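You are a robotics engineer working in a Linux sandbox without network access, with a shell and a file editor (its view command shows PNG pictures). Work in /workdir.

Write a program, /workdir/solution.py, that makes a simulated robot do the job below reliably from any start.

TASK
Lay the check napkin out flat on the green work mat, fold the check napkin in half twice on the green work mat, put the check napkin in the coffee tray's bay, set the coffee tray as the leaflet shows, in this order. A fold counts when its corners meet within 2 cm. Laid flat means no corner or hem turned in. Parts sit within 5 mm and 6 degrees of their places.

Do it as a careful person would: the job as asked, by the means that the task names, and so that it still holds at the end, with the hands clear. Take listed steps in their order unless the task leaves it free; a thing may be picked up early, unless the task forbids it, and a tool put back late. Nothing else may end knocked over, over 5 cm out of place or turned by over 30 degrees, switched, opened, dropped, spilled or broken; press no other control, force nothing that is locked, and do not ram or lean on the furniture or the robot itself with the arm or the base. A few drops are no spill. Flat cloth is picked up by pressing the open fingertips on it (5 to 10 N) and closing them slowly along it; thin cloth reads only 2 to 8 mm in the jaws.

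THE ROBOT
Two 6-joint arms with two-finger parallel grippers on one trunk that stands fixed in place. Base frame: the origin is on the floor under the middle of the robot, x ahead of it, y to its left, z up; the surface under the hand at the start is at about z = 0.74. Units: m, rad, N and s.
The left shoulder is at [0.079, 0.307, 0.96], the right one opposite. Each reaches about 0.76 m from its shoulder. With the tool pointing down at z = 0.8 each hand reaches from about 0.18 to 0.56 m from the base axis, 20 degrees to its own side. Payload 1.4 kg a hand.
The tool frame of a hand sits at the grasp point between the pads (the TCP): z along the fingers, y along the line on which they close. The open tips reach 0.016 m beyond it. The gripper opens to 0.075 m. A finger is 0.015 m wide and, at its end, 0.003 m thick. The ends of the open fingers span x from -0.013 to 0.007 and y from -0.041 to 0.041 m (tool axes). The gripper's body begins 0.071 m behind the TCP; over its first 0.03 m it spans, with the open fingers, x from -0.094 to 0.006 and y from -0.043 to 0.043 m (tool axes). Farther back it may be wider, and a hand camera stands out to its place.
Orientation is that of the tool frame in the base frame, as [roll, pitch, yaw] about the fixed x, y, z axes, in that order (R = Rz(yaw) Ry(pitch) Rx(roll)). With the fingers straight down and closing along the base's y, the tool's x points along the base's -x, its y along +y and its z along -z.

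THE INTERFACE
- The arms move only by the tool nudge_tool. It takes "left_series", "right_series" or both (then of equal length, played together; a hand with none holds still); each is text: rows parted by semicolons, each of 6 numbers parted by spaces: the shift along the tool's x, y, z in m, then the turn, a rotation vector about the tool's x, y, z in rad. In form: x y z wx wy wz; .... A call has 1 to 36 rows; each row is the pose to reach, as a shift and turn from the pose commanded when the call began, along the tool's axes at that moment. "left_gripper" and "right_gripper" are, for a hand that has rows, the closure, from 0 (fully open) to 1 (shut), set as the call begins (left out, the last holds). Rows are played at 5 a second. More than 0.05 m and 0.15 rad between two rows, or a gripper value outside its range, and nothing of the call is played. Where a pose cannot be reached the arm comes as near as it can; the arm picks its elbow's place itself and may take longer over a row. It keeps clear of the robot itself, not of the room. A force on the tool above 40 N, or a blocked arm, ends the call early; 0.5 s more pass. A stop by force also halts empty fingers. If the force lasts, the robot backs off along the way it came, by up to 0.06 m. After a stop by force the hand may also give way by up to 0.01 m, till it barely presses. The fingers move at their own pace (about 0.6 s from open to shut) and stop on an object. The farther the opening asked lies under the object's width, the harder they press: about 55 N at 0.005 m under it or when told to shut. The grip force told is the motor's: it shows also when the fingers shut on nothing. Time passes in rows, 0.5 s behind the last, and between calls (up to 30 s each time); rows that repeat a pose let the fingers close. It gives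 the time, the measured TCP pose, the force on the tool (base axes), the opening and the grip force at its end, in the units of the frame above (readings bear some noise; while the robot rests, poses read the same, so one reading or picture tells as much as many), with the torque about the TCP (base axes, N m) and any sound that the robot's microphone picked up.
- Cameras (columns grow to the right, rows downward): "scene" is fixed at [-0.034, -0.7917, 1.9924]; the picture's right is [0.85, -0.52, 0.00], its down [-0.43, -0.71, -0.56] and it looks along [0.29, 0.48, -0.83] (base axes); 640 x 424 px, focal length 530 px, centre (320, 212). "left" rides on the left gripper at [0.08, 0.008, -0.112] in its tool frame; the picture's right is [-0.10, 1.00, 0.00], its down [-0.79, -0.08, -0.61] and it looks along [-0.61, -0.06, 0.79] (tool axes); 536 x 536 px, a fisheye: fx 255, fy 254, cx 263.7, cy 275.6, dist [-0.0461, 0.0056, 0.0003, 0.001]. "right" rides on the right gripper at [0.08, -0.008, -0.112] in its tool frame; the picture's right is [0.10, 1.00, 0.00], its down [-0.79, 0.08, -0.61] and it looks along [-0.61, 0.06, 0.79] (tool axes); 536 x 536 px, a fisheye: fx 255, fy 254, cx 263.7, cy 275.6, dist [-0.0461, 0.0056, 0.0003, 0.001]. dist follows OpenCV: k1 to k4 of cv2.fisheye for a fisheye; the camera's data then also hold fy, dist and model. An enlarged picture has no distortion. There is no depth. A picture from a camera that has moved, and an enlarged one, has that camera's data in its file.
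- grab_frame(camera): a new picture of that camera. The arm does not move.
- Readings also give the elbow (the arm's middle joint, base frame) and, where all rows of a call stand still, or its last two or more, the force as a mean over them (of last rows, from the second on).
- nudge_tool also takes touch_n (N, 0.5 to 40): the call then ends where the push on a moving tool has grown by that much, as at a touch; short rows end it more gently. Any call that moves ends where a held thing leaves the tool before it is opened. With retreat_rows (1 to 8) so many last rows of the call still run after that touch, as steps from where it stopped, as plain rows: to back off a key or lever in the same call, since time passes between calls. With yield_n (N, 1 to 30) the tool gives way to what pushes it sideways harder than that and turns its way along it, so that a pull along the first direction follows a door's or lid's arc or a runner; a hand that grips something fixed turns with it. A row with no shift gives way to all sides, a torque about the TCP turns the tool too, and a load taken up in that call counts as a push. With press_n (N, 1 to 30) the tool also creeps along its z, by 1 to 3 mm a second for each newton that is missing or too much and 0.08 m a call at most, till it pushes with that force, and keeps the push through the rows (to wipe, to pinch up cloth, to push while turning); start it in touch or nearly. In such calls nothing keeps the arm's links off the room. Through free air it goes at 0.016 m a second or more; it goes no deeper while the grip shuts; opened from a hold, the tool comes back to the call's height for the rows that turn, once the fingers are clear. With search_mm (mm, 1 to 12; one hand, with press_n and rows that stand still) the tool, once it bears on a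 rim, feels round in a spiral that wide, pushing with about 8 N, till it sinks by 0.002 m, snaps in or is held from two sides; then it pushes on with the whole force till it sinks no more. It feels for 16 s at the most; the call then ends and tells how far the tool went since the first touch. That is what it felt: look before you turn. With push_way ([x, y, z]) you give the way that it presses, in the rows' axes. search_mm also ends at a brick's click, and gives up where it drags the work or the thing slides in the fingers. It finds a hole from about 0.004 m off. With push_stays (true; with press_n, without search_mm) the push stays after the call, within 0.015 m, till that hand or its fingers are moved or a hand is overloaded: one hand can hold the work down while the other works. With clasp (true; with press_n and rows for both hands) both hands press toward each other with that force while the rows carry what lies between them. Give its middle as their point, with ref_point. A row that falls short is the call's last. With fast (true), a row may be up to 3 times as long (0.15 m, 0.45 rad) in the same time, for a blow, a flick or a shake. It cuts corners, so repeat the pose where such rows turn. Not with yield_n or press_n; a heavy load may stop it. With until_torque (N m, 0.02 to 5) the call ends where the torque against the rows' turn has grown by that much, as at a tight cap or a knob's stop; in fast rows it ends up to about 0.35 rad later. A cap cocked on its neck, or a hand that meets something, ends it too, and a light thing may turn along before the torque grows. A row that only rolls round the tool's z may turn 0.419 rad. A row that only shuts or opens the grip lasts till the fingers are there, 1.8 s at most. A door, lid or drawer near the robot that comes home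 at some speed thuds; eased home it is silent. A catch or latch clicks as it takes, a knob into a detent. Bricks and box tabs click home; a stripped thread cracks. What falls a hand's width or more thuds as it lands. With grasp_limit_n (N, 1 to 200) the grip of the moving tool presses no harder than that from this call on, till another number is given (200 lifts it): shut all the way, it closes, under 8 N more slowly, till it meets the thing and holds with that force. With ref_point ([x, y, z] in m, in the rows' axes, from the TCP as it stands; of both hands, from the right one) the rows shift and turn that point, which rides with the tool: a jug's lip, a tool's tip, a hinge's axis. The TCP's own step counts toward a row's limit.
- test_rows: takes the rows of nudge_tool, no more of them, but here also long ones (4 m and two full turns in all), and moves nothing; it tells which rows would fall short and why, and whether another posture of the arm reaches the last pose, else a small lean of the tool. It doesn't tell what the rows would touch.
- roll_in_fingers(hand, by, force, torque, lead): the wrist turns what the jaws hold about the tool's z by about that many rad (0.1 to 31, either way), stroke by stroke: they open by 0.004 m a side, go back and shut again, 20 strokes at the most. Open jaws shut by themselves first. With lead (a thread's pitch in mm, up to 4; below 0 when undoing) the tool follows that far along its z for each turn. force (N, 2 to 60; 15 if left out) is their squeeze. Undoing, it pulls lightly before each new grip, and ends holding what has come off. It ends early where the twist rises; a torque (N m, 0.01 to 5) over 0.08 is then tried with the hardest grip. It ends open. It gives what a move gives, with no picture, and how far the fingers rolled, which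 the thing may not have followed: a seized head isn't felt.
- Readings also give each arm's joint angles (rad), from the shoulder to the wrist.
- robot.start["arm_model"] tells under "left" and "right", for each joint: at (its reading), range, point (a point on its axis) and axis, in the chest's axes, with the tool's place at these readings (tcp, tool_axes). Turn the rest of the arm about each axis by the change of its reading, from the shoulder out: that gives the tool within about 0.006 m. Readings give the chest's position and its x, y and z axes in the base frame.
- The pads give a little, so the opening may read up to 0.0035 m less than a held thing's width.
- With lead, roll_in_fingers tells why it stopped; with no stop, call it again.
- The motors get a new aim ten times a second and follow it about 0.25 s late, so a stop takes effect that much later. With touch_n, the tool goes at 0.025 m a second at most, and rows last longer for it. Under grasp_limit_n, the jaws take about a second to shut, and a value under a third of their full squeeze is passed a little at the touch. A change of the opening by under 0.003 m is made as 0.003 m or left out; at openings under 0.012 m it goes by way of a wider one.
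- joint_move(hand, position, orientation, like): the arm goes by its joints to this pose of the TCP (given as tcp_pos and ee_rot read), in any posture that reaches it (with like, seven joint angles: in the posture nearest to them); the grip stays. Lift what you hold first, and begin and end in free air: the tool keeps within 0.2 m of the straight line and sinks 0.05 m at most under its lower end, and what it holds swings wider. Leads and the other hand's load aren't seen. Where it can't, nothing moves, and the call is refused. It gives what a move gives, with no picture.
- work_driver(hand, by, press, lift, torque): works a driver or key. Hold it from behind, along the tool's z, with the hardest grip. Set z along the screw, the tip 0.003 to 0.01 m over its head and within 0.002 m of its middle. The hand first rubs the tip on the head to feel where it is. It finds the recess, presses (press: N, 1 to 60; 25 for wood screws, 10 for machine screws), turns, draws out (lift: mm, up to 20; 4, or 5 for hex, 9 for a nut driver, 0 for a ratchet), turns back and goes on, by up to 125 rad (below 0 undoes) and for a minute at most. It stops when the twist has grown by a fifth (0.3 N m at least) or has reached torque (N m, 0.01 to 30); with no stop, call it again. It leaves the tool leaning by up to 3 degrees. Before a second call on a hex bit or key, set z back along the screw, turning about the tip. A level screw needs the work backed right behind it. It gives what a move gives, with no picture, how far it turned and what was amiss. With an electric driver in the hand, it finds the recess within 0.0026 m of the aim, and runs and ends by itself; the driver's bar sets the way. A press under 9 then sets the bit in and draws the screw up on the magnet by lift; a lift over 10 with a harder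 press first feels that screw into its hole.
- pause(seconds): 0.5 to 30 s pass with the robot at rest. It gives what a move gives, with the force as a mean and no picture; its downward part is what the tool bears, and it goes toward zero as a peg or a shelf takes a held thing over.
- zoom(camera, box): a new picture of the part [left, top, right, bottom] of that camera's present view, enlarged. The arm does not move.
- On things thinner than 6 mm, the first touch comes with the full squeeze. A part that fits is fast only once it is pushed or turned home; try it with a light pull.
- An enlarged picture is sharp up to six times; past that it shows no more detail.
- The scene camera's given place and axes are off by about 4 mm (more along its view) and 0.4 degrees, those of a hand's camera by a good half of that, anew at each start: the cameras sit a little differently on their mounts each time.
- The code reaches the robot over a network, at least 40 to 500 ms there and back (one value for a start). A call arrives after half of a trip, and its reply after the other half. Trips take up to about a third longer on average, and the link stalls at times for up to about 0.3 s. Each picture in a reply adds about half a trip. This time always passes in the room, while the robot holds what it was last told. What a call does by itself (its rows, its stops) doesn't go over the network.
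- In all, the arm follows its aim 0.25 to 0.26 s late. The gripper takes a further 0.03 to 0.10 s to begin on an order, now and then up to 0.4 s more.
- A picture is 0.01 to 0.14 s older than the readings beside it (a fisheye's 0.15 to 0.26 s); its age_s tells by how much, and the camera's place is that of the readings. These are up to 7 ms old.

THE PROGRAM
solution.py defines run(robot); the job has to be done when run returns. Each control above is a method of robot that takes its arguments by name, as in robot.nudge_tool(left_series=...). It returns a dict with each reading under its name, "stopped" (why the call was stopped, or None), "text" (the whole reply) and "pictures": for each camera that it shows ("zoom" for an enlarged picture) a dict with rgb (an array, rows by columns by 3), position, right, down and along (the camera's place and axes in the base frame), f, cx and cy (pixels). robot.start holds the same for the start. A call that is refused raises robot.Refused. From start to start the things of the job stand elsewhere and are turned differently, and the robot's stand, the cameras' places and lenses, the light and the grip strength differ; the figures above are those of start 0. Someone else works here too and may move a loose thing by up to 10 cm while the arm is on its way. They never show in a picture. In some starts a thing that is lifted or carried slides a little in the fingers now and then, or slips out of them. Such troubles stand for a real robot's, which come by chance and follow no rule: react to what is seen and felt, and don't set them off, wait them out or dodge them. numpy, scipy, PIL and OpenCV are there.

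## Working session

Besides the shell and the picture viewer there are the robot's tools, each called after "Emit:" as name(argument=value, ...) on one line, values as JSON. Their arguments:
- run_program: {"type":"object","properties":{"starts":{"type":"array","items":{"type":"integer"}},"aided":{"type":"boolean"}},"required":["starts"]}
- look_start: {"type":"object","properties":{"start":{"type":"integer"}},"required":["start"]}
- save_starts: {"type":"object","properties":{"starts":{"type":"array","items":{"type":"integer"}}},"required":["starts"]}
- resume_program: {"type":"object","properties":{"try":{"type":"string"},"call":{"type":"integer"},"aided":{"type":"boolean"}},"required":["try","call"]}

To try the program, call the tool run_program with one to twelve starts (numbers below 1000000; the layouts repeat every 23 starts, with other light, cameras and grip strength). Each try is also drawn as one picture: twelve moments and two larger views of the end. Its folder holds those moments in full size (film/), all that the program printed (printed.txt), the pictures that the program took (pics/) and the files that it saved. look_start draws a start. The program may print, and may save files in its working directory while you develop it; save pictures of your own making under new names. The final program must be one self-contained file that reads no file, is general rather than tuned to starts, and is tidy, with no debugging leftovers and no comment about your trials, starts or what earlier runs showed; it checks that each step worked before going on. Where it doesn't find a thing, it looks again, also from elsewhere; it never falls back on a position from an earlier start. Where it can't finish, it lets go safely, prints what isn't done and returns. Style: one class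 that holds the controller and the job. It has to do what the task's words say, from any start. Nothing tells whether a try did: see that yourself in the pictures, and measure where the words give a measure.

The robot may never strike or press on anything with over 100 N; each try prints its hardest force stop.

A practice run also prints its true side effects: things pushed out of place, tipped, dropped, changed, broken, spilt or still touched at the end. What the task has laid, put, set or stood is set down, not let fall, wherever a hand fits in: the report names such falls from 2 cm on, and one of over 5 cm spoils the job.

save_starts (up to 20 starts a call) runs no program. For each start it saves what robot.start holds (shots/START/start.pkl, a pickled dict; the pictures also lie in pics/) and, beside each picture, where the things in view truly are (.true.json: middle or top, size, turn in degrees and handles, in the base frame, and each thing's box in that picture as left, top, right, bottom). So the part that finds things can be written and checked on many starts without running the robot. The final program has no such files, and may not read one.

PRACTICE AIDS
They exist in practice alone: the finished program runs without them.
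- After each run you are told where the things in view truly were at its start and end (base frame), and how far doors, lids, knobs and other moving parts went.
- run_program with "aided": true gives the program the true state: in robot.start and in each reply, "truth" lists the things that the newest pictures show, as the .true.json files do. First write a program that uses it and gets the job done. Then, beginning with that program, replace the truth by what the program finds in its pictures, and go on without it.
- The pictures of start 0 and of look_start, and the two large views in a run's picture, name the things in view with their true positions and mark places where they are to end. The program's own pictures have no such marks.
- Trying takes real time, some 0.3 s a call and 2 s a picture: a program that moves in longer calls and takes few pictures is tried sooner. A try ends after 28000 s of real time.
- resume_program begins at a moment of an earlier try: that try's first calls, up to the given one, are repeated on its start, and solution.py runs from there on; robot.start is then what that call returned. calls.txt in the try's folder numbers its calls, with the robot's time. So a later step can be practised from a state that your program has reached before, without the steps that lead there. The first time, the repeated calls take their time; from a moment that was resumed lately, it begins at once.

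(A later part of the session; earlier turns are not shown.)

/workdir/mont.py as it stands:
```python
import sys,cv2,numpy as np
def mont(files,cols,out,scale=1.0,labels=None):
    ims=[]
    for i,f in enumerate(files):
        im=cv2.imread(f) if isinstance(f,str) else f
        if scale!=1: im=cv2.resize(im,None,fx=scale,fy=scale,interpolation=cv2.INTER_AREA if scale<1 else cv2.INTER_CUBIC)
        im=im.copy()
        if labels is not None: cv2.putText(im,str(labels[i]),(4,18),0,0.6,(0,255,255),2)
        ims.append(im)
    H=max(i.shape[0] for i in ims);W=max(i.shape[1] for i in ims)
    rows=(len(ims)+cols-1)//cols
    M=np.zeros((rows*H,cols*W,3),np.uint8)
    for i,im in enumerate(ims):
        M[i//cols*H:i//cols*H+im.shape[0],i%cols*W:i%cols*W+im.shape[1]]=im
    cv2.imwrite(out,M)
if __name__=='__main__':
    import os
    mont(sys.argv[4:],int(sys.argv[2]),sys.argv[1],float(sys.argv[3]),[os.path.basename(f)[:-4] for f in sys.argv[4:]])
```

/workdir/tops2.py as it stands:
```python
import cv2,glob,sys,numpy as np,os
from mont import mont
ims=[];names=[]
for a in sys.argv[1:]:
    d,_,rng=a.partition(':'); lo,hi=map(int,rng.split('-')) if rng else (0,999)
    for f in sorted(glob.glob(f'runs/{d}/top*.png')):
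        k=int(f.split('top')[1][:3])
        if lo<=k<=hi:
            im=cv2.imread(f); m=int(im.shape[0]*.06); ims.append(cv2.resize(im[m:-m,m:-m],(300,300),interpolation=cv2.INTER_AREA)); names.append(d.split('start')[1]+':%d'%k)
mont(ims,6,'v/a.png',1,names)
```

Emit:
run_program(starts=[70,71,72,73,74,75,76,77,78,79,80,81], aided=true)

```text
start 70: the program ran to its end; ended at 317 s after 188 calls; force stops 0; side effects: none; picture: runs/113_start70/film.png
truly, at the start (base frame, m): check napkin middle [0.481, 0.035, 0.763], its own corners [[0.52, 0.163, 0.743], [0.489, 0.046, 0.74], [0.372, -0.06, 0.741], [0.527, 0.026, 0.751]], 20% lying open; coffee tray's bay top [0.424, -0.297, 0.746], turned -101.0 degrees; coffee tray middle [0.517, -0.315, 0.75], turned -101.0 degrees; blue coffee beaker middle [0.371, 0.426, 0.771], turned -97.0 degrees; blue coffee beaker middle [0.444, 0.331, 0.771], turned -97.0 degrees; cream pourer middle [0.529, 0.32, 0.778], turned -97.0 degrees; small tumbler middle [0.54, 0.404, 0.782], turned -97.0 degrees; small tumbler middle [0.613, 0.309, 0.782], turned -97.0 degrees; yellow sugar pot middle [0.456, 0.415, 0.77], turned -97.0 degrees; sugar pot lid middle [0.36, 0.342, 0.759], turned -97.0 degrees; crockery tray middle [0.492, 0.367, 0.746], turned -97.0 degrees
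truly, at the end (base frame, m): check napkin middle [0.409, -0.524, 0.749], its own corners [[0.431, -0.417, 0.753], [0.435, -0.414, 0.751], [0.432, -0.41, 0.748], [0.429, -0.415, 0.747]], 26% lying open; green work mat top [0.52, 0.05, 0.74], turned 0.0 degrees; coffee tray's bay top [0.409, -0.517, 0.746], turned -142.0 degrees; coffee tray middle [0.468, -0.592, 0.75], turned -142.0 degrees; blue coffee beaker middle [0.371, 0.426, 0.771], turned -97.0 degrees; blue coffee beaker middle [0.444, 0.331, 0.771], turned -97.0 degrees; cream pourer middle [0.529, 0.32, 0.778], turned -97.0 degrees; small tumbler middle [0.54, 0.404, 0.782], turned -97.0 degrees; small tumbler middle [0.613, 0.309, 0.782], turned -97.0 degrees; yellow sugar pot middle [0.456, 0.415, 0.77], turned -97.0 degrees; sugar pot lid middle [0.36, 0.342, 0.759], turned -97.0 degrees; crockery tray middle [0.492, 0.367, 0.746], turned -97.0 degrees

start 71: the program ran to its end; ended at 560 s after 321 calls; force stops 0; side effects: none; picture: runs/113_start71/film.png
truly, at the start (base frame, m): check napkin middle [0.481, -0.065, 0.763], its own corners [[0.52, 0.063, 0.743], [0.489, -0.054, 0.74], [0.372, -0.16, 0.741], [0.527, -0.074, 0.751]], 20% lying open; coffee tray's bay top [0.444, -0.341, 0.746], turned -85.0 degrees; coffee tray middle [0.539, -0.333, 0.75], turned -85.0 degrees; blue coffee beaker middle [0.368, 0.288, 0.771], turned -85.0 degrees; blue coffee beaker middle [0.46, 0.21, 0.771], turned -85.0 degrees; cream pourer middle [0.545, 0.218, 0.778], turned -85.0 degrees; small tumbler middle [0.538, 0.302, 0.782], turned -85.0 degrees; small tumbler middle [0.629, 0.225, 0.782], turned -85.0 degrees; yellow sugar pot middle [0.453, 0.295, 0.77], turned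 -85.0 degrees; sugar pot lid middle [0.375, 0.203, 0.759], turned -85.0 degrees; crockery tray middle [0.499, 0.256, 0.746], turned -85.0 degrees
truly, at the end (base frame, m): check napkin middle [0.354, -0.111, 0.751], its own corners [[0.489, -0.002, 0.742], [0.341, 0.033, 0.749], [0.377, -0.218, 0.74], [0.376, -0.2, 0.741]], 41% lying open; green work mat top [0.52, -0.05, 0.74], turned 0.0 degrees; coffee tray's bay top [0.41, -0.562, 0.746], turned -143.0 degrees; coffee tray middle [0.468, -0.637, 0.75], turned -143.0 degrees; blue coffee beaker middle [0.368, 0.288, 0.771], turned -85.0 degrees; blue coffee beaker middle [0.46, 0.21, 0.771], turned -85.0 degrees; cream pourer middle [0.545, 0.218, 0.778], turned -85.0 degrees; small tumbler middle [0.538, 0.302, 0.782], turned -85.0 degrees; small tumbler middle [0.629, 0.225, 0.782], turned -85.0 degrees; sugar pot lid middle [0.375, 0.203, 0.759], turned -85.0 degrees; crockery tray middle [0.499, 0.256, 0.746], turned -85.0 degrees

start 72: the program ran to its end; ended at 434 s after 283 calls; force stops 0; side effects: none; picture: runs/113_start72/film.png
truly, at the start (base frame, m): check napkin middle [0.425, 0.035, 0.762], its own corners [[0.462, 0.161, 0.741], [0.439, 0.046, 0.74], [0.321, -0.051, 0.747], [0.468, 0.016, 0.775]], 21% lying open; coffee tray's bay top [0.346, -0.141, 0.746], turned -94.0 degrees; coffee tray middle [0.441, -0.147, 0.75], turned -94.0 degrees; blue coffee beaker middle [0.29, 0.402, 0.771], turned -78.0 degrees; blue coffee beaker middle [0.391, 0.337, 0.771], turned -78.0 degrees; cream pourer middle [0.474, 0.356, 0.778], turned -78.0 degrees; small tumbler middle [0.456, 0.439, 0.782], turned -78.0 degrees; small tumbler middle [0.557, 0.374, 0.782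], turned -78.0 degrees; yellow sugar pot middle [0.373, 0.42, 0.77], turned -78.0 degrees; sugar pot lid middle [0.308, 0.319, 0.759], turned -78.0 degrees; crockery tray middle [0.423, 0.388, 0.746], turned -78.0 degrees
truly, at the end (base frame, m): check napkin middle [0.369, 0.021, 0.747], its own corners [[0.287, 0.193, 0.752], [0.476, 0.023, 0.741], [0.326, -0.198, 0.757], [0.396, 0.055, 0.741]], 33% lying open; green work mat top [0.47, 0.05, 0.74], turned 0.0 degrees; coffee tray's bay top [0.393, -0.516, 0.746], turned -143.0 degrees; coffee tray middle [0.451, -0.591, 0.75], turned -143.0 degrees; blue coffee beaker middle [0.29, 0.402, 0.771], turned -78.0 degrees; blue coffee beaker middle [0.391, 0.337, 0.771], turned -78.0 degrees; cream pourer middle [0.474, 0.356, 0.778], turned -78.0 degrees; small tumbler middle [0.456, 0.439, 0.782], turned -78.0 degrees; small tumbler middle [0.557, 0.374, 0.782], turned -78.0 degrees; yellow sugar pot middle [0.373, 0.42, 0.77], turned -78.0 degrees; sugar pot lid middle [0.308, 0.319, 0.759], turned -78.0 degrees; crockery tray middle [0.423, 0.388, 0.746], turned -78.0 degrees

start 73: the program ran to its end; ended at 462 s after 292 calls; force stops 0; side effects: none; picture: runs/113_start73/film.png
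truly, at the start (base frame, m): check napkin middle [0.478, 0.038, 0.763], its own corners [[0.519, 0.164, 0.743], [0.489, 0.046, 0.74], [0.37, -0.049, 0.741], [0.52, 0.039, 0.769]], 19% lying open; coffee tray's bay top [0.461, -0.21, 0.746], turned -92.0 degrees; coffee tray middle [0.556, -0.213, 0.75], turned -92.0 degrees; blue coffee beaker middle [0.373, 0.469, 0.771], turned -93.0 degrees; blue coffee beaker middle [0.453, 0.38, 0.771], turned -93.0 degrees; cream pourer middle [0.538, 0.375, 0.778], turned -93.0 degrees; small tumbler middle [0.542, 0.46, 0.782], turned -93.0 degrees; small tumbler middle [0.623, 0.371, 0.782], turned -93.0 degrees; yellow sugar pot middle [0.457, 0.465, 0.77], turned -93.0 degrees; sugar pot lid middle [0.368, 0.384, 0.759], turned -93.0 degrees; crockery tray middle [0.498, 0.42, 0.746], turned -93.0 degrees
truly, at the end (base frame, m): check napkin middle [0.377, -0.164, 0.743], its own corners [[0.452, -0.254, 0.741], [0.457, -0.237, 0.742], [0.455, -0.237, 0.741], [0.449, -0.249, 0.742]], 26% lying open; green work mat top [0.52, 0.05, 0.74], turned 0.0 degrees; coffee tray's bay top [0.407, -0.515, 0.746], turned -143.0 degrees; coffee tray middle [0.465, -0.591, 0.75], turned -143.0 degrees; blue coffee beaker middle [0.373, 0.469, 0.771], turned -93.0 degrees; blue coffee beaker middle [0.453, 0.38, 0.771], turned -93.0 degrees; cream pourer middle [0.538, 0.375, 0.778], turned -93.0 degrees; small tumbler middle [0.542, 0.46, 0.782], turned -93.0 degrees; small tumbler middle [0.623, 0.371, 0.782], turned -93.0 degrees; yellow sugar pot middle [0.457, 0.465, 0.77], turned -93.0 degrees; sugar pot lid middle [0.368, 0.384, 0.759], turned -93.0 degrees; crockery tray middle [0.498, 0.42, 0.746], turned -93.0 degrees

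start 74: the program ran to its end; ended at 322 s after 188 calls; force stops 0; side effects: none; picture: runs/113_start74/film.png
truly, at the start (base frame, m): check napkin middle [0.431, 0.135, 0.763], its own corners [[0.47, 0.263, 0.743], [0.439, 0.146, 0.74], [0.322, 0.04, 0.741], [0.477, 0.126, 0.751]], 20% lying open; coffee tray's bay top [0.422, -0.134, 0.746], turned -80.0 degrees; coffee tray middle [0.515, -0.117, 0.75], turned -80.0 degrees; blue coffee beaker middle [0.289, 0.535, 0.771], turned -94.0 degrees; blue coffee beaker middle [0.368, 0.444, 0.771], turned -94.0 degrees; cream pourer middle [0.453, 0.438, 0.778], turned -94.0 degrees; small tumbler middle [0.459, 0.523, 0.782], turned -94.0 degrees; small tumbler middle [0.538, 0.432, 0.782], turned -94.0 degrees; yellow sugar pot middle [0.374, 0.529, 0.77], turned -94.0 degrees; sugar pot lid middle [0.283, 0.45, 0.759], turned -94.0 degrees; crockery tray middle [0.413, 0.483, 0.746], turned -94.0 degrees
truly, at the end (base frame, m): check napkin middle [0.407, -0.511, 0.751], its own corners [[0.425, -0.405, 0.75], [0.428, -0.401, 0.748], [0.432, -0.403, 0.747], [0.426, -0.405, 0.747]], 25% lying open; green work mat top [0.47, 0.15, 0.74], turned 0.0 degrees; coffee tray's bay top [0.408, -0.517, 0.746], turned -142.0 degrees; coffee tray middle [0.467, -0.592, 0.75], turned -142.0 degrees; blue coffee beaker middle [0.289, 0.535, 0.771], turned -94.0 degrees; blue coffee beaker middle [0.368, 0.444, 0.771], turned -94.0 degrees; cream pourer middle [0.453, 0.438, 0.778], turned -94.0 degrees; small tumbler middle [0.459, 0.523, 0.782], turned -94.0 degrees; small tumbler middle [0.538, 0.432, 0.782], turned -94.0 degrees; yellow sugar pot middle [0.374, 0.529, 0.77], turned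 -94.0 degrees; sugar pot lid middle [0.283, 0.45, 0.759], turned -94.0 degrees; crockery tray middle [0.413, 0.483, 0.746], turned -94.0 degrees

start 75: the program ran to its end; ended at 296 s after 195 calls; force stops 0; side effects: none; picture: runs/113_start75/film.png
truly, at the start (base frame, m): check napkin middle [0.481, -0.065, 0.763], its own corners [[0.52, 0.063, 0.743], [0.489, -0.054, 0.74], [0.372, -0.16, 0.741], [0.527, -0.074, 0.751]], 20% lying open; coffee tray's bay top [0.478, -0.372, 0.746], turned -104.0 degrees; coffee tray middle [0.57, -0.395, 0.75], turned -104.0 degrees; blue coffee beaker middle [0.364, 0.262, 0.771], turned -82.0 degrees; blue coffee beaker middle [0.459, 0.189, 0.771], turned -82.0 degrees; cream pourer middle [0.543, 0.2, 0.778], turned -82.0 degrees; small tumbler middle [0.532, 0.285, 0.782], turned -82.0 degrees; small tumbler middle [0.628, 0.212, 0.782], turned -82.0 degrees; yellow sugar pot middle [0.448, 0.273, 0.77], turned -82.0 degrees; sugar pot lid middle [0.375, 0.178, 0.759], turned -82.0 degrees; crockery tray middle [0.496, 0.237, 0.746], turned -82.0 degrees
truly, at the end (base frame, m): check napkin middle [0.414, -0.581, 0.75], its own corners [[0.427, -0.477, 0.752], [0.43, -0.473, 0.749], [0.43, -0.461, 0.747], [0.425, -0.465, 0.747]], 26% lying open; green work mat top [0.52, -0.05, 0.74], turned 0.0 degrees; coffee tray's bay top [0.409, -0.584, 0.746], turned -141.0 degrees; coffee tray middle [0.468, -0.658, 0.75], turned -141.0 degrees; blue coffee beaker middle [0.364, 0.262, 0.771], turned -82.0 degrees; blue coffee beaker middle [0.459, 0.189, 0.771], turned -82.0 degrees; cream pourer middle [0.543, 0.2, 0.778], turned -82.0 degrees; small tumbler middle [0.532, 0.285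, 0.782], turned -82.0 degrees; small tumbler middle [0.628, 0.212, 0.782], turned -82.0 degrees; yellow sugar pot middle [0.448, 0.273, 0.77], turned -82.0 degrees; sugar pot lid middle [0.375, 0.178, 0.759], turned -82.0 degrees; crockery tray middle [0.496, 0.237, 0.746], turned -82.0 degrees

start 76: the program ran to its end; ended at 459 s after 240 calls; force stops 0; side effects: none; picture: runs/113_start76/film.png
truly, at the start (base frame, m): check napkin middle [0.429, 0.136, 0.767], its own corners [[0.462, 0.262, 0.742], [0.439, 0.146, 0.74], [0.318, 0.054, 0.76], [0.474, 0.121, 0.755]], 20% lying open; coffee tray's bay top [0.46, -0.057, 0.746], turned -88.0 degrees; coffee tray middle [0.555, -0.053, 0.75], turned -88.0 degrees; blue coffee beaker middle [0.312, 0.468, 0.771], turned -92.0 degrees; blue coffee beaker middle [0.394, 0.38, 0.771], turned -92.0 degrees; cream pourer middle [0.479, 0.377, 0.778], turned -92.0 degrees; small tumbler middle [0.482, 0.462, 0.782], turned -92.0 degrees; small tumbler middle [0.564, 0.375, 0.782], turned -92.0 degrees; yellow sugar pot middle [0.397, 0.465, 0.77], turned -92.0 degrees; sugar pot lid middle [0.309, 0.383, 0.759], turned -92.0 degrees; crockery tray middle [0.438, 0.421, 0.746], turned -92.0 degrees
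truly, at the end (base frame, m): check napkin middle [0.451, 0.02, 0.746], its own corners [[0.467, 0.184, 0.741], [0.262, -0.02, 0.741], [0.565, -0.145, 0.741], [0.633, 0.004, 0.741]], 67% lying open; green work mat top [0.47, 0.15, 0.74], turned 0.0 degrees; coffee tray middle [0.461, -0.588, 0.75], turned -142.0 degrees; blue coffee beaker middle [0.312, 0.468, 0.771], turned -92.0 degrees; blue coffee beaker middle [0.394, 0.38, 0.771], turned -92.0 degrees; cream pourer middle [0.479, 0.377, 0.778], turned -92.0 degrees; small tumbler middle [0.482, 0.462, 0.782], turned -92.0 degrees; small tumbler middle [0.564, 0.375, 0.782], turned -92.0 degrees; yellow sugar pot middle [0.397, 0.465, 0.77], turned -92.0 degrees; sugar pot lid middle [0.309, 0.383, 0.759], turned -92.0 degrees; crockery tray middle [0.438, 0.421, 0.746], turned -92.0 degrees; pasta tree leaflet middle [0.911, -0.14, 0.873], turned 90.0 degrees
A step failed: the napkin is out of reach

start 77: the program ran to its end; ended at 451 s after 264 calls; force stops 0; side effects: none; picture: runs/113_start77/film.png
truly, at the start (base frame, m): check napkin middle [0.481, 0.085, 0.763], its own corners [[0.52, 0.213, 0.743], [0.489, 0.096, 0.74], [0.372, -0.01, 0.741], [0.527, 0.076, 0.751]], 20% lying open; coffee tray's bay top [0.524, -0.193, 0.746], turned -86.0 degrees; coffee tray middle [0.619, -0.186, 0.75], turned -86.0 degrees; blue coffee beaker middle [0.33, 0.41, 0.771], turned -82.0 degrees; blue coffee beaker middle [0.426, 0.339, 0.771], turned -82.0 degrees; cream pourer middle [0.51, 0.351, 0.778], turned -82.0 degrees; small tumbler middle [0.498, 0.435, 0.782], turned -82.0 degrees; small tumbler middle [0.594, 0.364, 0.782], turned -82.0 degrees; yellow sugar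 pot middle [0.414, 0.423, 0.77], turned -82.0 degrees; sugar pot lid middle [0.342, 0.326, 0.759], turned -82.0 degrees; crockery tray middle [0.462, 0.387, 0.746], turned -82.0 degrees
truly, at the end (base frame, m): check napkin middle [0.417, -0.51, 0.749], its own corners [[0.434, -0.396, 0.747], [0.426, -0.404, 0.75], [0.437, -0.396, 0.751], [0.434, -0.398, 0.749]], 25% lying open; green work mat top [0.52, 0.1, 0.74], turned 0.0 degrees; coffee tray's bay top [0.415, -0.511, 0.746], turned -141.0 degrees; coffee tray middle [0.474, -0.585, 0.75], turned -141.0 degrees; blue coffee beaker middle [0.33, 0.41, 0.771], turned -82.0 degrees; blue coffee beaker middle [0.426, 0.339, 0.771], turned -82.0 degrees; cream pourer middle [0.51, 0.351, 0.778], turned -82.0 degrees; small tumbler middle [0.498, 0.435, 0.782], turned -82.0 degrees; small tumbler middle [0.594, 0.364, 0.782], turned -82.0 degrees; yellow sugar pot middle [0.414, 0.423, 0.77], turned -82.0 degrees; sugar pot lid middle [0.342, 0.326, 0.759], turned -82.0 degrees; crockery tray middle [0.462, 0.387, 0.746], turned -82.0 degrees

start 78: the program ran to its end; ended at 484 s after 330 calls; force stops 0; side effects: none; picture: runs/113_start78/film.png
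truly, at the start (base frame, m): check napkin middle [0.48, 0.036, 0.765], its own corners [[0.516, 0.164, 0.743], [0.489, 0.046, 0.74], [0.371, -0.043, 0.748], [0.525, 0.027, 0.747]], 21% lying open; coffee tray's bay top [0.446, -0.169, 0.746], turned -106.0 degrees; coffee tray middle [0.537, -0.196, 0.75], turned -106.0 degrees; blue coffee beaker middle [0.365, 0.445, 0.771], turned -99.0 degrees; blue coffee beaker middle [0.435, 0.348, 0.771], turned -99.0 degrees; cream pourer middle [0.519, 0.334, 0.778], turned -99.0 degrees; small tumbler middle [0.533, 0.418, 0.782], turned -99.0 degrees; small tumbler middle [0.603, 0.32, 0.782], turned -99.0 degrees; yellow sugar pot middle [0.449, 0.432, 0.77], turned -99.0 degrees; sugar pot lid middle [0.351, 0.362, 0.759], turned -99.0 degrees; crockery tray middle [0.484, 0.383, 0.746], turned -99.0 degrees
truly, at the end (base frame, m): check napkin middle [0.447, -0.01, 0.744], its own corners [[0.334, 0.104, 0.741], [0.597, 0.127, 0.741], [0.593, -0.093, 0.741], [0.285, -0.154, 0.743]], 81% lying open; green work mat top [0.52, 0.05, 0.74], turned 0.0 degrees; coffee tray's bay top [0.41, -0.515, 0.746], turned -142.0 degrees; coffee tray middle [0.469, -0.591, 0.75], turned -142.0 degrees; blue coffee beaker middle [0.365, 0.445, 0.771], turned -99.0 degrees; blue coffee beaker middle [0.435, 0.348, 0.771], turned -99.0 degrees; cream pourer middle [0.519, 0.334, 0.778], turned -99.0 degrees; small tumbler middle [0.533, 0.418, 0.782], turned -99.0 degrees; small tumbler middle [0.603, 0.32, 0.782], turned -99.0 degrees; yellow sugar pot middle [0.449, 0.432, 0.77], turned -99.0 degrees; sugar pot lid middle [0.351, 0.362, 0.759], turned -99.0 degrees; coffee tray leaflet middle [0.85, 0.224, 0.873], turned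 -92.0 degrees; crockery tray middle [0.484, 0.383, 0.746], turned -99.0 degrees; pasta tree leaflet middle [0.961, -0.24, 0.873], turned 90.0 degrees
A step failed: an arm fell short
A step failed: an arm fell short

start 79: the program ran to its end; ended at 461 s after 307 calls; force stops 0; side effects: none; picture: runs/113_start79/film.png
truly, at the start (base frame, m): check napkin middle [0.531, 0.085, 0.763], its own corners [[0.57, 0.213, 0.743], [0.539, 0.096, 0.74], [0.422, -0.01, 0.741], [0.577, 0.076, 0.751]], 20% lying open; green work mat top [0.57, 0.1, 0.74], turned 0.0 degrees; coffee tray's bay top [0.458, -0.276, 0.746], turned -84.0 degrees; coffee tray middle [0.552, -0.266, 0.75], turned -84.0 degrees; blue coffee beaker middle [0.413, 0.469, 0.771], turned -95.0 degrees; blue coffee beaker middle [0.49, 0.377, 0.771], turned -95.0 degrees; cream pourer middle [0.575, 0.37, 0.778], turned -95.0 degrees; small tumbler middle [0.582, 0.455, 0.782], turned -95.0 degrees; small tumbler middle [0.659, 0.363, 0.782], turned -95.0 degrees; yellow sugar pot middle [0.497, 0.462, 0.77], turned -95.0 degrees; sugar pot lid middle [0.405, 0.385, 0.759], turned -95.0 degrees; crockery tray middle [0.536, 0.416, 0.746], turned -95.0 degrees
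truly, at the end (base frame, m): check napkin middle [0.521, -0.017, 0.744], its own corners [[0.345, 0.117, 0.761], [0.635, 0.12, 0.741], [0.635, -0.179, 0.751], [0.437, -0.14, 0.741]], 78% lying open; green work mat top [0.57, 0.1, 0.74], turned 0.0 degrees; coffee tray's bay top [0.41, -0.557, 0.746], turned -143.0 degrees; coffee tray middle [0.467, -0.633, 0.75], turned -143.0 degrees; blue coffee beaker middle [0.413, 0.469, 0.771], turned -95.0 degrees; blue coffee beaker middle [0.49, 0.377, 0.771], turned -95.0 degrees; cream pourer middle [0.575, 0.37, 0.778], turned -95.0 degrees; small tumbler middle [0.582, 0.455, 0.782], turned -95.0 degrees; small tumbler middle [0.659, 0.363, 0.782], turned -95.0 degrees; yellow sugar pot middle [0.497, 0.462, 0.77], turned -95.0 degrees; sugar pot lid middle [0.405, 0.385, 0.759], turned -95.0 degrees; coffee tray leaflet middle [0.875, 0.267, 0.873], turned -92.0 degrees; crockery tray middle [0.536, 0.416, 0.746], turned -95.0 degrees; pasta tree leaflet middle [1.011, -0.19, 0.873], turned 90.0 degrees
A step failed: an arm fell short

start 80: the program ran to its end; ended at 423 s after 291 calls; force stops 0; side effects: none; picture: runs/113_start80/film.png
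truly, at the start (base frame, m): check napkin middle [0.481, 0.135, 0.763], its own corners [[0.52, 0.263, 0.743], [0.489, 0.146, 0.74], [0.372, 0.04, 0.741], [0.527, 0.126, 0.751]], 20% lying open; coffee tray's bay top [0.445, -0.223, 0.746], turned -86.0 degrees; coffee tray middle [0.539, -0.217, 0.75], turned -86.0 degrees; blue coffee beaker middle [0.324, 0.537, 0.771], turned -85.0 degrees; blue coffee beaker middle [0.417, 0.46, 0.771], turned -85.0 degrees; cream pourer middle [0.501, 0.468, 0.778], turned -85.0 degrees; small tumbler middle [0.494, 0.552, 0.782], turned -85.0 degrees; small tumbler middle [0.586, 0.475, 0.782], turned -85.0 degrees; yellow sugar pot middle [0.409, 0.544, 0.77], turned -85.0 degrees; sugar pot lid middle [0.332, 0.452, 0.759], turned -85.0 degrees; crockery tray middle [0.455, 0.506, 0.746], turned -85.0 degrees
truly, at the end (base frame, m): check napkin middle [0.387, 0.003, 0.745], its own corners [[0.569, -0.022, 0.748], [0.312, -0.159, 0.741], [0.471, 0.028, 0.742], [0.405, 0.18, 0.742]], 56% lying open; green work mat top [0.52, 0.15, 0.74], turned 0.0 degrees; coffee tray's bay top [0.406, -0.512, 0.746], turned -142.0 degrees; coffee tray middle [0.464, -0.587, 0.75], turned -142.0 degrees; blue coffee beaker middle [0.324, 0.537, 0.771], turned -85.0 degrees; blue coffee beaker middle [0.417, 0.46, 0.771], turned -85.0 degrees; cream pourer middle [0.501, 0.468, 0.778], turned -85.0 degrees; small tumbler middle [0.494, 0.552, 0.782], turned -85.0 degrees; small tumbler middle [0.586, 0.475, 0.782], turned -85.0 degrees; yellow sugar pot middle [0.409, 0.544, 0.77], turned -85.0 degrees; sugar pot lid middle [0.332, 0.452, 0.759], turned -85.0 degrees; crockery tray middle [0.455, 0.506, 0.746], turned -85.0 degrees
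A step failed: a pinch came up empty
A step failed: a pinch came up empty

start 81: the program ran to its end; ended at 351 s after 199 calls; force stops 0; side effects: none; picture: runs/113_start81/film.png
truly, at the start (base frame, m): check napkin middle [0.377, 0.035, 0.762], its own corners [[0.417, 0.16, 0.743], [0.388, 0.046, 0.74], [0.271, -0.059, 0.743], [0.425, 0.03, 0.768]], 21% lying open; coffee tray's bay top [0.32, -0.197, 0.746], turned -89.0 degrees; coffee tray middle [0.415, -0.196, 0.75], turned -89.0 degrees; blue coffee beaker middle [0.261, 0.419, 0.771], turned -89.0 degrees; blue coffee beaker middle [0.347, 0.335, 0.771], turned -89.0 degrees; cream pourer middle [0.432, 0.337, 0.778], turned -89.0 degrees; small tumbler middle [0.431, 0.422, 0.782], turned -89.0 degrees; small tumbler middle [0.517, 0.338, 0.782], turned -89.0 degrees; yellow sugar pot middle [0.346, 0.42, 0.77], turned -89.0 degrees; sugar pot lid middle [0.262, 0.334, 0.759], turned -89.0 degrees; crockery tray middle [0.389, 0.379, 0.746], turned -89.0 degrees
truly, at the end (base frame, m): check napkin middle [0.368, -0.525, 0.749], its own corners [[0.404, -0.423, 0.752], [0.408, -0.422, 0.748], [0.401, -0.415, 0.747], [0.399, -0.418, 0.747]], 26% lying open; green work mat top [0.42, 0.05, 0.74], turned 0.0 degrees; coffee tray's bay top [0.357, -0.52, 0.746], turned -142.0 degrees; coffee tray middle [0.415, -0.595, 0.75], turned -142.0 degrees; blue coffee beaker middle [0.261, 0.419, 0.771], turned -89.0 degrees; blue coffee beaker middle [0.347, 0.335, 0.771], turned -89.0 degrees; cream pourer middle [0.432, 0.337, 0.778], turned -89.0 degrees; small tumbler middle [0.431, 0.422, 0.782], turned -89.0 degrees; small tumbler middle [0.517, 0.338, 0.782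], turned -89.0 degrees; yellow sugar pot middle [0.346, 0.42, 0.77], turned -89.0 degrees; sugar pot lid middle [0.262, 0.334, 0.759], turned -89.0 degrees; crockery tray middle [0.389, 0.379, 0.746], turned -89.0 degrees
```

```bash
cd /workdir; for d in runs/113*; do grep "^QUAD\|^L folds\|^L bay\|^FAILED\|^OVERH\|^SLIP\|^L end" $d/log.txt | sed "s/ y \[.* D / D /; s/ top .*//" | awk -v p=${d:14} '/^QUAD/{q=$0; next} {print p, $0, (/^L folds|^L bay at/? "| " q:"")}' | sed 's/QUAD //' | cut -c1-190; done
```

```text
70 L folds None open 0.2 D [44, 121, 137, 158, 178, 268] | area 0.213 short [47, 2, 2, 24] stray 29 sides [68, 160, 192, 342] skew 86 last None 0
70 L folds None open 0.57 D [148, 176, 252, 318, 323, 447] | area 0.589 short [59, 2, 4, 7] stray 36 sides [132, 268, 280, 455] skew -16 last tips 0
70 L folds 0 open 0.97 D [319, 324, 332, 332, 454, 470] | area 1.017 short [5, 3, 4, 7] stray 8 sides [327, 328, 331, 331] skew -16 last hem 1
70 L folds 1 open 0.5 D [9, 9, 326, 333, 334, 341] | area 0.518 short [0, 4, 8, 0] stray 5 sides [159, 167, 334, 339] skew -1 last None 1
70 OVERHANG 45 [0.5 1.3 2.1] 
70 L folds 2 open 0.25 D [5, 6, 7, 7, 8, 8] | area 0.263 short [3, 3, 4, 3] stray 2 sides [165, 165, 168, 169] skew 5 last None 1
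70 L bay open 0.26 D [5, 6, 6, 7, 7, 9] 
70 L bay at [ 2. -5.] 2 | area 0.253 short [20, 6, 4, 6] stray 16 sides [162, 162, 167, 169] skew 2 last None 1
70 L end open 0.26 D [5, 6, 6, 7, 7, 9] 
71 L folds None open 0.2 D [44, 121, 137, 158, 178, 268] | area 0.217 short [53, 3, 0, 23] stray 27 sides [84, 148, 196, 349] skew 84 last None 0
71 L folds None open 0.56 D [134, 197, 257, 303, 331, 433] | area 0.579 short [2, 67, 10, 8] stray 30 sides [185, 290, 313, 398] skew -202 last tips 0
71 L folds None open 0.85 D [266, 317, 325, 326, 431, 440] | area 0.914 short [3, 5, 7, 7] stray 30 sides [277, 315, 325, 326] skew 5 last hem 1
71 L folds None open 0.87 D [264, 318, 325, 329, 436, 437] | area 0.912 short [5, 3, 6, 3] stray 41 sides [273, 306, 323, 330] skew -5 last turn 0
71 L folds None open 0.61 D [82, 83, 328, 330, 334, 344] | area 0.648 short [4, 5, 3, 0] stray 4 sides [206, 206, 331, 338] skew 5 last sides 0
71 L folds 0 open 0.97 D [325, 330, 332, 333, 467, 467] | area 1.041 short [4, 2, 5, 6] stray 5 sides [326, 336, 336, 336] skew 1 last hem 1
71 L folds 1 open 0.51 D [1, 2, 331, 331, 333, 333] | area 0.535 short [3, 4, 6, 3] stray 4 sides [166, 171, 335, 341] skew 2 last None 1
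71 OVERHANG 44 [-2.4 -1.9 -0.6] 
71 L folds None open 0.35 D [1, 16, 16, 225, 225, 234] | area 0.357 short [4, 0, 25, 3] stray 19 sides [161, 172, 210, 272] skew 99 last None 1
71 L folds None open 0.35 D [28, 146, 175, 195, 293, 304] | area 0.387 short [29, 28, 23, 8] stray 17 sides [180, 195, 264, 289] skew -138 last tips 0
71 L end open 0.41 D [18, 152, 228, 236, 243, 254] 
72 L folds None open 0.25 D [58, 118, 167, 169, 194, 306] | area 0.269 short [53, 6, 2, 26] stray 21 sides [141, 147, 189, 392] skew 15 last None 0
72 L folds None open 0.44 D [112, 188, 228, 281, 287, 341] | area 0.463 short [9, 0, 22, 4] stray 28 sides [165, 169, 277, 380] skew 10 last tips 0
72 L folds None open 0.3 D [72, 102, 109, 262, 314, 332] | area 0.298 short [10, 11, 4, 34] stray 12 sides [152, 178, 276, 356] skew -273 last tips 0
72 L folds None open 0.28 D [68, 84, 144, 241, 260, 337] | area 0.278 short [1000, 1000, 1000, 1000] stray 1000 sides [172, 588, 1309, 1778] skew 719 last tips 0
72 L folds None open 0.35 D [87, 115, 132, 194, 271, 317] | area 0.368 short [12, 10, 1, 1] stray 31 sides [73, 195, 277, 318] skew -133 last tips 0
72 L folds None open 0.37 D [131, 180, 195, 262, 293, 392] | area 0.367 short [3, 29, 31, 6] stray 41 sides [95, 207, 287, 302] skew -130 last tips 0
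72 L folds None open 0.36 D [84, 158, 164, 223, 244, 386] | area 0.375 short [1000, 1000, 1000, 1000] stray 1000 sides [38, 164, 381, 388] skew -253 last tips 0
72 L folds None open 0.32 D [66, 198, 217, 217, 251, 390] | area 0.321 short [60, 3, 14, 8] stray 22 sides [130, 173, 201, 384] skew 17 last tips 0
72 L folds None open 0.33 D [116, 153, 242, 247, 262, 374] | area 0.334 short [1000, 1000, 1000, 1000] stray 1000 sides [59, 231, 231, 448] skew 19 last tips 0
72 L end open 0.33 D [86, 176, 254, 263, 268, 393] 
73 L folds None open 0.2 D [43, 122, 128, 152, 177, 260] | area 0.217 short [27, 4, 5, 48] stray 38 sides [111, 134, 169, 341] skew 8 last None 0
73 L folds None open 0.52 D [106, 144, 235, 247, 304, 363] | area 0.549 short [25, 5, 2, 8] stray 26 sides [120, 248, 281, 405] skew -76 last tips 0
73 L folds None open 0.92 D [267, 317, 322, 326, 420, 450] | area 0.983 short [13, 1, 2, 7] stray 8 sides [292, 330, 334, 341] skew 9 last hem 1
73 L folds None open 0.89 D [268, 300, 319, 331, 415, 443] | area 0.946 short [5, 2, 5, 17] stray 14 sides [283, 310, 331, 348] skew -10 last turn 0
73 L folds None open 0.63 D [90, 119, 326, 327, 338, 348] | area 0.666 short [3, 3, 2, 1] stray 7 sides [196, 224, 329, 340] skew -7 last sides 0
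73 L folds 0 open 1.0 D [329, 329, 332, 334, 466, 470] | area 1.055 short [6, 2, 4, 6] stray 4 sides [332, 333, 337, 338] skew 7 last hem 1
73 L folds None open 0.51 D [3, 7, 330, 331, 333, 334] | area 0.528 short [4, 4, 4, 3] stray 5 sides [163, 169, 335, 341] skew 1 last None 1
73 L folds 0 open 0.97 D [325, 326, 327, 330, 459, 466] | area 1.038 short [6, 5, 5, 6] stray 7 sides [326, 332, 335, 337] skew 8 last hem 1
73 L folds 1 open 0.51 D [4, 5, 326, 328, 329, 331] | area 0.531 short [5, 4, 3, 5] stray 4 sides [165, 168, 333, 340] skew -2 last None 1
73 OVERHANG 45 [-0.1  1.8  3.1] 
73 L end open 0.26 D [2, 6, 13, 14, 17, 18] 
74 L folds None open 0.2 D [44, 121, 137, 158, 178, 268] | area 0.217 short [42, 2, 0, 34] stray 30 sides [84, 161, 187, 359] skew 64 last None 0
74 L folds None open 0.59 D [144, 186, 253, 304, 330, 446] | area 0.602 short [6, 5, 8, 6] stray 30 sides [114, 272, 323, 377] skew -95 last tips 0
74 L folds 0 open 0.96 D [319, 328, 329, 334, 455, 471] | area 1.019 short [4, 3, 6, 6] stray 6 sides [328, 330, 330, 331] skew -19 last hem 1
74 L folds 1 open 0.5 D [10, 10, 323, 332, 333, 342] | area 0.518 short [2, 5, 8, 2] stray 4 sides [161, 164, 334, 337] skew 1 last None 1
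74 OVERHANG 48 [-7.6 -3.3 -1.7] 
74 L folds 2 open 0.26 D [3, 7, 8, 9, 9, 9] | area 0.268 short [4, 2, 4, 4] stray 4 sides [165, 167, 169, 170] skew 8 last None 1
74 L bay open 0.25 D [3, 5, 5, 5, 6, 8] 
74 L bay at [-4.  3.] 2 | area 0.252 short [3, 3, 4, 7] stray 7 sides [157, 162, 166, 169] skew 9 last None 1
74 L end open 0.25 D [3, 5, 5, 5, 6, 8] 
75 L folds None open 0.2 D [44, 121, 137, 158, 178, 268] | area 0.214 short [51, 4, 1, 24] stray 27 sides [83, 148, 192, 346] skew 83 last None 0
75 L folds None open 0.59 D [136, 190, 255, 291, 323, 445] | area 0.604 short [9, 3, 4, 2] stray 33 sides [107, 281, 324, 391] skew -106 last tips 0
75 L folds 0 open 0.97 D [324, 326, 326, 331, 457, 467] | area 1.010 short [4, 7, 4, 5] stray 6 sides [325, 327, 327, 333] skew -12 last hem 1
75 L folds 1 open 0.5 D [4, 6, 327, 331, 333, 337] | area 0.518 short [1, 4, 8, 1] stray 5 sides [160, 166, 334, 339] skew 2 last None 1
75 OVERHANG 45 [-9.5 -8.4 -7.4] 
75 L folds 2 open 0.27 D [5, 7, 7, 8, 10, 15] | area 0.268 short [1, 3, 1, 5] stray 2 sides [163, 166, 171, 172] skew 2 last None 1
75 L bay open 0.26 D [6, 6, 10, 12, 13, 17] 
75 L bay at [-0. 10.] 2 | area 0.255 short [1, 11, 15, 8] stray 12 sides [156, 161, 169, 178] skew 3 last None 1
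75 L end open 0.26 D [6, 6, 10, 12, 13, 17] 
76 L folds None open 0.25 D [49, 120, 161, 172, 173, 266] | area 0.063 short [1000, 1000, 1000, 1000] stray 1000 sides [29, 106, 127, 184] skew 10 last None 0
76 FAILED the napkin is out of reach  
76 L folds None open 0.25 D [49, 120, 161, 172, 173, 266] | area 0.220 short [38, 2, 2, 14] stray 38 sides [67, 153, 174, 234] skew 92 last tips 0
76 L folds None open 0.6 D [128, 201, 283, 299, 327, 444] | area 0.560 short [3, 55, 5, 14] stray 45 sides [148, 291, 324, 339] skew -160 last tips 0
76 L folds None open 0.38 D [108, 170, 269, 271, 296, 441] | area 0.349 short [1000, 1000, 1000, 1000] stray 1000 sides [80, 224, 237, 453] skew -17 last tips 0
76 L folds None open 0.33 D [96, 143, 184, 204, 297, 373] | area 0.289 short [1, 67, 7, 31] stray 23 sides [77, 212, 365, 366] skew -136 last tips 0
76 L folds None open 0.33 D [78, 112, 170, 200, 221, 330] | area 0.264 short [2, 2, 47, 5] stray 22 sides [76, 197, 225, 256] skew -120 last tips 0
76 L folds None open 0.5 D [37, 203, 224, 243, 253, 269] | area 0.468 short [20, 6, 10, 2] stray 17 sides [209, 223, 224, 247] skew 58 last tips 0
76 L folds None open 0.55 D [184, 222, 229, 243, 286, 401] | area 0.548 short [4, 36, 5, 43] stray 25 sides [164, 309, 310, 334] skew -207 last tips 0
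76 L folds None open 0.87 D [272, 297, 319, 323, 422, 433] | area 0.654 short [9, 26, 7, 1] stray 51 sides [156, 299, 303, 334] skew -72 last hem 1
76 L end open 0.67 D [164, 245, 289, 328, 343, 372] 
77 L folds None open 0.2 D [44, 121, 137, 158, 178, 268] | area 0.213 short [48, 5, 3, 22] stray 30 sides [77, 154, 191, 343] skew 89 last None 0
77 L folds None open 0.58 D [139, 188, 260, 306, 326, 446] | area 0.589 short [10, 5, 8, 3] stray 32 sides [110, 272, 326, 375] skew -93 last tips 0
77 L folds None open 0.95 D [312, 325, 326, 332, 455, 461] | area 0.993 short [7, 11, 5, 2] stray 8 sides [317, 327, 328, 333] skew -3 last hem 1
77 L folds None open 0.94 D [300, 327, 329, 334, 450, 462] | area 0.979 short [6, 4, 5, 4] stray 12 sides [304, 329, 329, 331] skew 15 last turn 0
77 L folds None open 0.63 D [83, 86, 328, 329, 335, 344] | area 0.640 short [1, 3, 6, 3] stray 5 sides [203, 208, 324, 340] skew -3 last sides 0
77 L folds 0 open 0.98 D [328, 330, 330, 330, 466, 467] | area 1.026 short [1, 3, 6, 5] stray 5 sides [325, 329, 333, 335] skew -1 last hem 1
77 L folds 1 open 0.51 D [4, 4, 328, 330, 331, 333] | area 0.517 short [4, 3, 3, 5] stray 6 sides [163, 168, 328, 336] skew -9 last None 1
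77 OVERHANG 46 [-12.  -9.  -2.] 
77 L folds 2 open 0.26 D [2, 5, 6, 11, 12, 15] | area 0.266 short [5, 2, 3, 5] stray 7 sides [165, 166, 169, 171] skew -0 last None 1
77 L bay open 0.25 D [3, 4, 5, 10, 12, 14] 
77 L bay at [-1.  4.] 2 | area 0.249 short [1, 1, 5, 2] stray 5 sides [151, 155, 168, 172] skew 1 last None 1
77 L end open 0.25 D [3, 4, 5, 10, 12, 14] 
78 L folds None open 0.22 D [42, 119, 141, 161, 179, 263] | area 0.227 short [54, 3, 3, 21] stray 29 sides [109, 140, 184, 346] skew 51 last None 0
78 L folds None open 0.59 D [132, 205, 276, 291, 333, 451] | area 0.610 short [11, 15, 9, 10] stray 35 sides [128, 276, 347, 353] skew -110 last tips 0
78 L folds 0 open 0.95 D [319, 320, 324, 330, 447, 467] | area 1.006 short [9, 4, 4, 2] stray 9 sides [324, 328, 328, 332] skew -12 last hem 1
78 L folds 1 open 0.5 D [7, 13, 320, 327, 331, 338] | area 0.514 short [1, 2, 9, 1] stray 7 sides [162, 162, 333, 337] skew 2 last None 1
78 OVERHANG 46 [-1.9 -0.6  0.9] 
78 L folds 2 open 0.26 D [5, 10, 10, 11, 12, 13] | area 0.260 short [1, 2, 5, 1] stray 5 sides [163, 165, 168, 168] skew 5 last None 1
78 L bay open 0.21 D [6, 7, 8, 9, 9, 11] 
78 L bay at [-9. -7.] None | area 0.227 short [17, 1, 6, 11] stray 7 sides [102, 176, 182, 184] skew 49 last None 1
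78 L folds None open 0.21 D [32, 92, 94, 125, 129, 155] | area 0.226 short [3, 43, 28, 10] stray 29 sides [84, 158, 188, 247] skew 16 last None 1
78 SLIP 
78 FAILED an arm fell short  
78 FAILED an arm fell short  
78 L folds None open 0.24 D [25, 33, 58, 153, 176, 208] | area 0.253 short [3, 37, 14, 16] stray 20 sides [124, 152, 165, 267] skew 24 last tips 0
78 L folds None open 0.28 D [48, 52, 99, 162, 208, 256] | area 0.285 short [21, 12, 30, 15] stray 23 sides [85, 164, 242, 307] skew -26 last tips 0
78 L folds None open 0.41 D [68, 148, 210, 264, 299, 346] | area 0.426 short [18, 1, 11, 16] stray 17 sides [81, 192, 307, 417] skew 102 last tips 0
78 L end open 0.81 D [220, 263, 264, 314, 325, 420] 
79 L folds None open 0.2 D [44, 121, 137, 158, 178, 268] | area 0.220 short [51, 5, 4, 24] stray 26 sides [81, 154, 195, 351] skew 91 last None 0
79 L folds None open 0.54 D [143, 189, 248, 314, 331, 443] | area 0.567 short [110, 2, 2, 10] stray 34 sides [205, 228, 283, 539] skew 53 last tips 0
79 L folds 0 open 0.96 D [319, 324, 326, 329, 450, 468] | area 1.013 short [5, 4, 2, 4] stray 6 sides [324, 328, 330, 331] skew -18 last hem 1
79 L folds 1 open 0.5 D [4, 9, 321, 325, 330, 334] | area 0.518 short [3, 5, 4, 1] stray 2 sides [162, 162, 336, 341] skew 1 last None 1
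79 OVERHANG 2 [30.6 30.6 30.6] 
79 L folds 2 open 0.26 D [2, 5, 6, 7, 7, 8] | area 0.271 short [6, 6, 6, 3] stray 11 sides [160, 166, 167, 171] skew 8 last None 1
79 L bay open 0.17 D [3, 6, 6, 7, 7, 11] 
79 L bay at [-9. -7.] None | area 0.184 short [30, 1, 17, 8] stray 17 sides [107, 161, 185, 199] skew 111 last None 1
79 L folds None open 0.26 D [23, 121, 128, 143, 150, 271] | area 0.271 short [16, 15, 10, 21] stray 18 sides [159, 167, 173, 252] skew -123 last None 1
79 FAILED an arm fell short  
79 L folds None open 0.26 D [23, 121, 128, 143, 150, 271] | area 0.269 short [15, 20, 15, 16] stray 20 sides [149, 166, 188, 246] skew -121 last tips 0
79 L folds None open 0.46 D [99, 163, 224, 240, 278, 336] | area 0.480 short [22, 13, 10, 2] stray 26 sides [176, 212, 265, 278] skew -47 last tips 0
79 L folds None open 0.48 D [65, 229, 285, 288, 328, 426] | area 0.500 short [1000, 1000, 1000, 1000] stray 1000 sides [55, 268, 309, 509] skew -43 last tips 0
79 L end open 0.78 D [202, 274, 291, 299, 327, 415] 
80 L folds None open 0.2 D [44, 121, 137, 158, 178, 268] | area 0.225 short [48, 4, 5, 18] stray 33 sides [73, 166, 192, 351] skew 95 last None 0
80 L folds None open 0.49 D [137, 198, 245, 323, 324, 419] | area 0.500 short [31, 5, 2, 25] stray 27 sides [168, 174, 287, 463] skew -26 last tips 0
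80 L folds None open 0.52 D [118, 190, 287, 303, 308, 418] | area 0.531 short [59, 14, 11, 2] stray 24 sides [158, 290, 293, 370] skew -198 last tips 0
80 L folds 0 open 0.94 D [322, 325, 326, 329, 450, 470] | area 1.002 short [5, 2, 2, 3] stray 5 sides [323, 327, 327, 329] skew -19 last hem 1
80 L folds 1 open 0.49 D [11, 12, 323, 332, 334, 343] | area 0.516 short [2, 2, 7, 2] stray 4 sides [161, 164, 329, 342] skew 5 last None 1
80 OVERHANG 49 [-5.9 -5.2 -4.1] 
80 L folds None open 0.26 D [7, 9, 9, 12, 14, 15] | area 0.267 short [5, 13, 1, 3] stray 2 sides [165, 167, 169, 171] skew 4 last None 1
80 L folds None open 0.61 D [107, 127, 224, 224, 241, 250] | area 0.636 short [46, 11, 11, 64] stray 45 sides [243, 246, 286, 308] skew 49 last tips 0
80 L folds None open 0.56 D [110, 173, 245, 269, 291, 353] | area 0.589 short [25, 7, 4, 2] stray 29 sides [98, 297, 327, 363] skew 120 last tips 0
80 FAILED a pinch came up empty  
80 L folds None open 0.56 D [110, 169, 245, 264, 291, 353] | area 0.585 short [26, 4, 2, 3] stray 32 sides [95, 291, 329, 365] skew 113 last hem 0
80 FAILED a pinch came up empty  
80 L end open 0.56 D [110, 166, 245, 260, 291, 352] 
81 L folds None open 0.21 D [51, 116, 137, 159, 177, 263] | area 0.218 short [50, 2, 1, 36] stray 34 sides [116, 132, 180, 349] skew 28 last None 0
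81 L folds None open 0.48 D [112, 202, 226, 294, 310, 425] | area 0.494 short [39, 3, 1, 27] stray 30 sides [160, 190, 277, 462] skew -30 last tips 0
81 L folds 0 open 0.94 D [314, 318, 323, 327, 440, 467] | area 0.996 short [5, 6, 4, 3] stray 6 sides [318, 327, 327, 330] skew -12 last hem 1
81 L folds 1 open 0.49 D [6, 20, 319, 322, 332, 336] | area 0.515 short [3, 2, 4, 2] stray 4 sides [161, 163, 336, 336] skew 10 last None 1
81 OVERHANG 45 [0.5 1.9 4.2] 
81 L folds 2 open 0.27 D [5, 6, 12, 12, 13, 13] | area 0.267 short [8, 6, 6, 3] stray 6 sides [165, 167, 168, 169] skew 13 last None 1
81 L bay open 0.26 D [4, 6, 9, 10, 10, 10] 
81 L bay at [10.  5.] 2 | area 0.260 short [2, 6, 12, 6] stray 4 sides [160, 162, 169, 173] skew 2 last None 1
81 L end open 0.26 D [4, 6, 9, 10, 10, 10] 
```

```bash
cd /workdir && python3 tops2.py 113_start71:1-200 113_start72:1-200 113_start73:1-200
```

```text
(no output)
```

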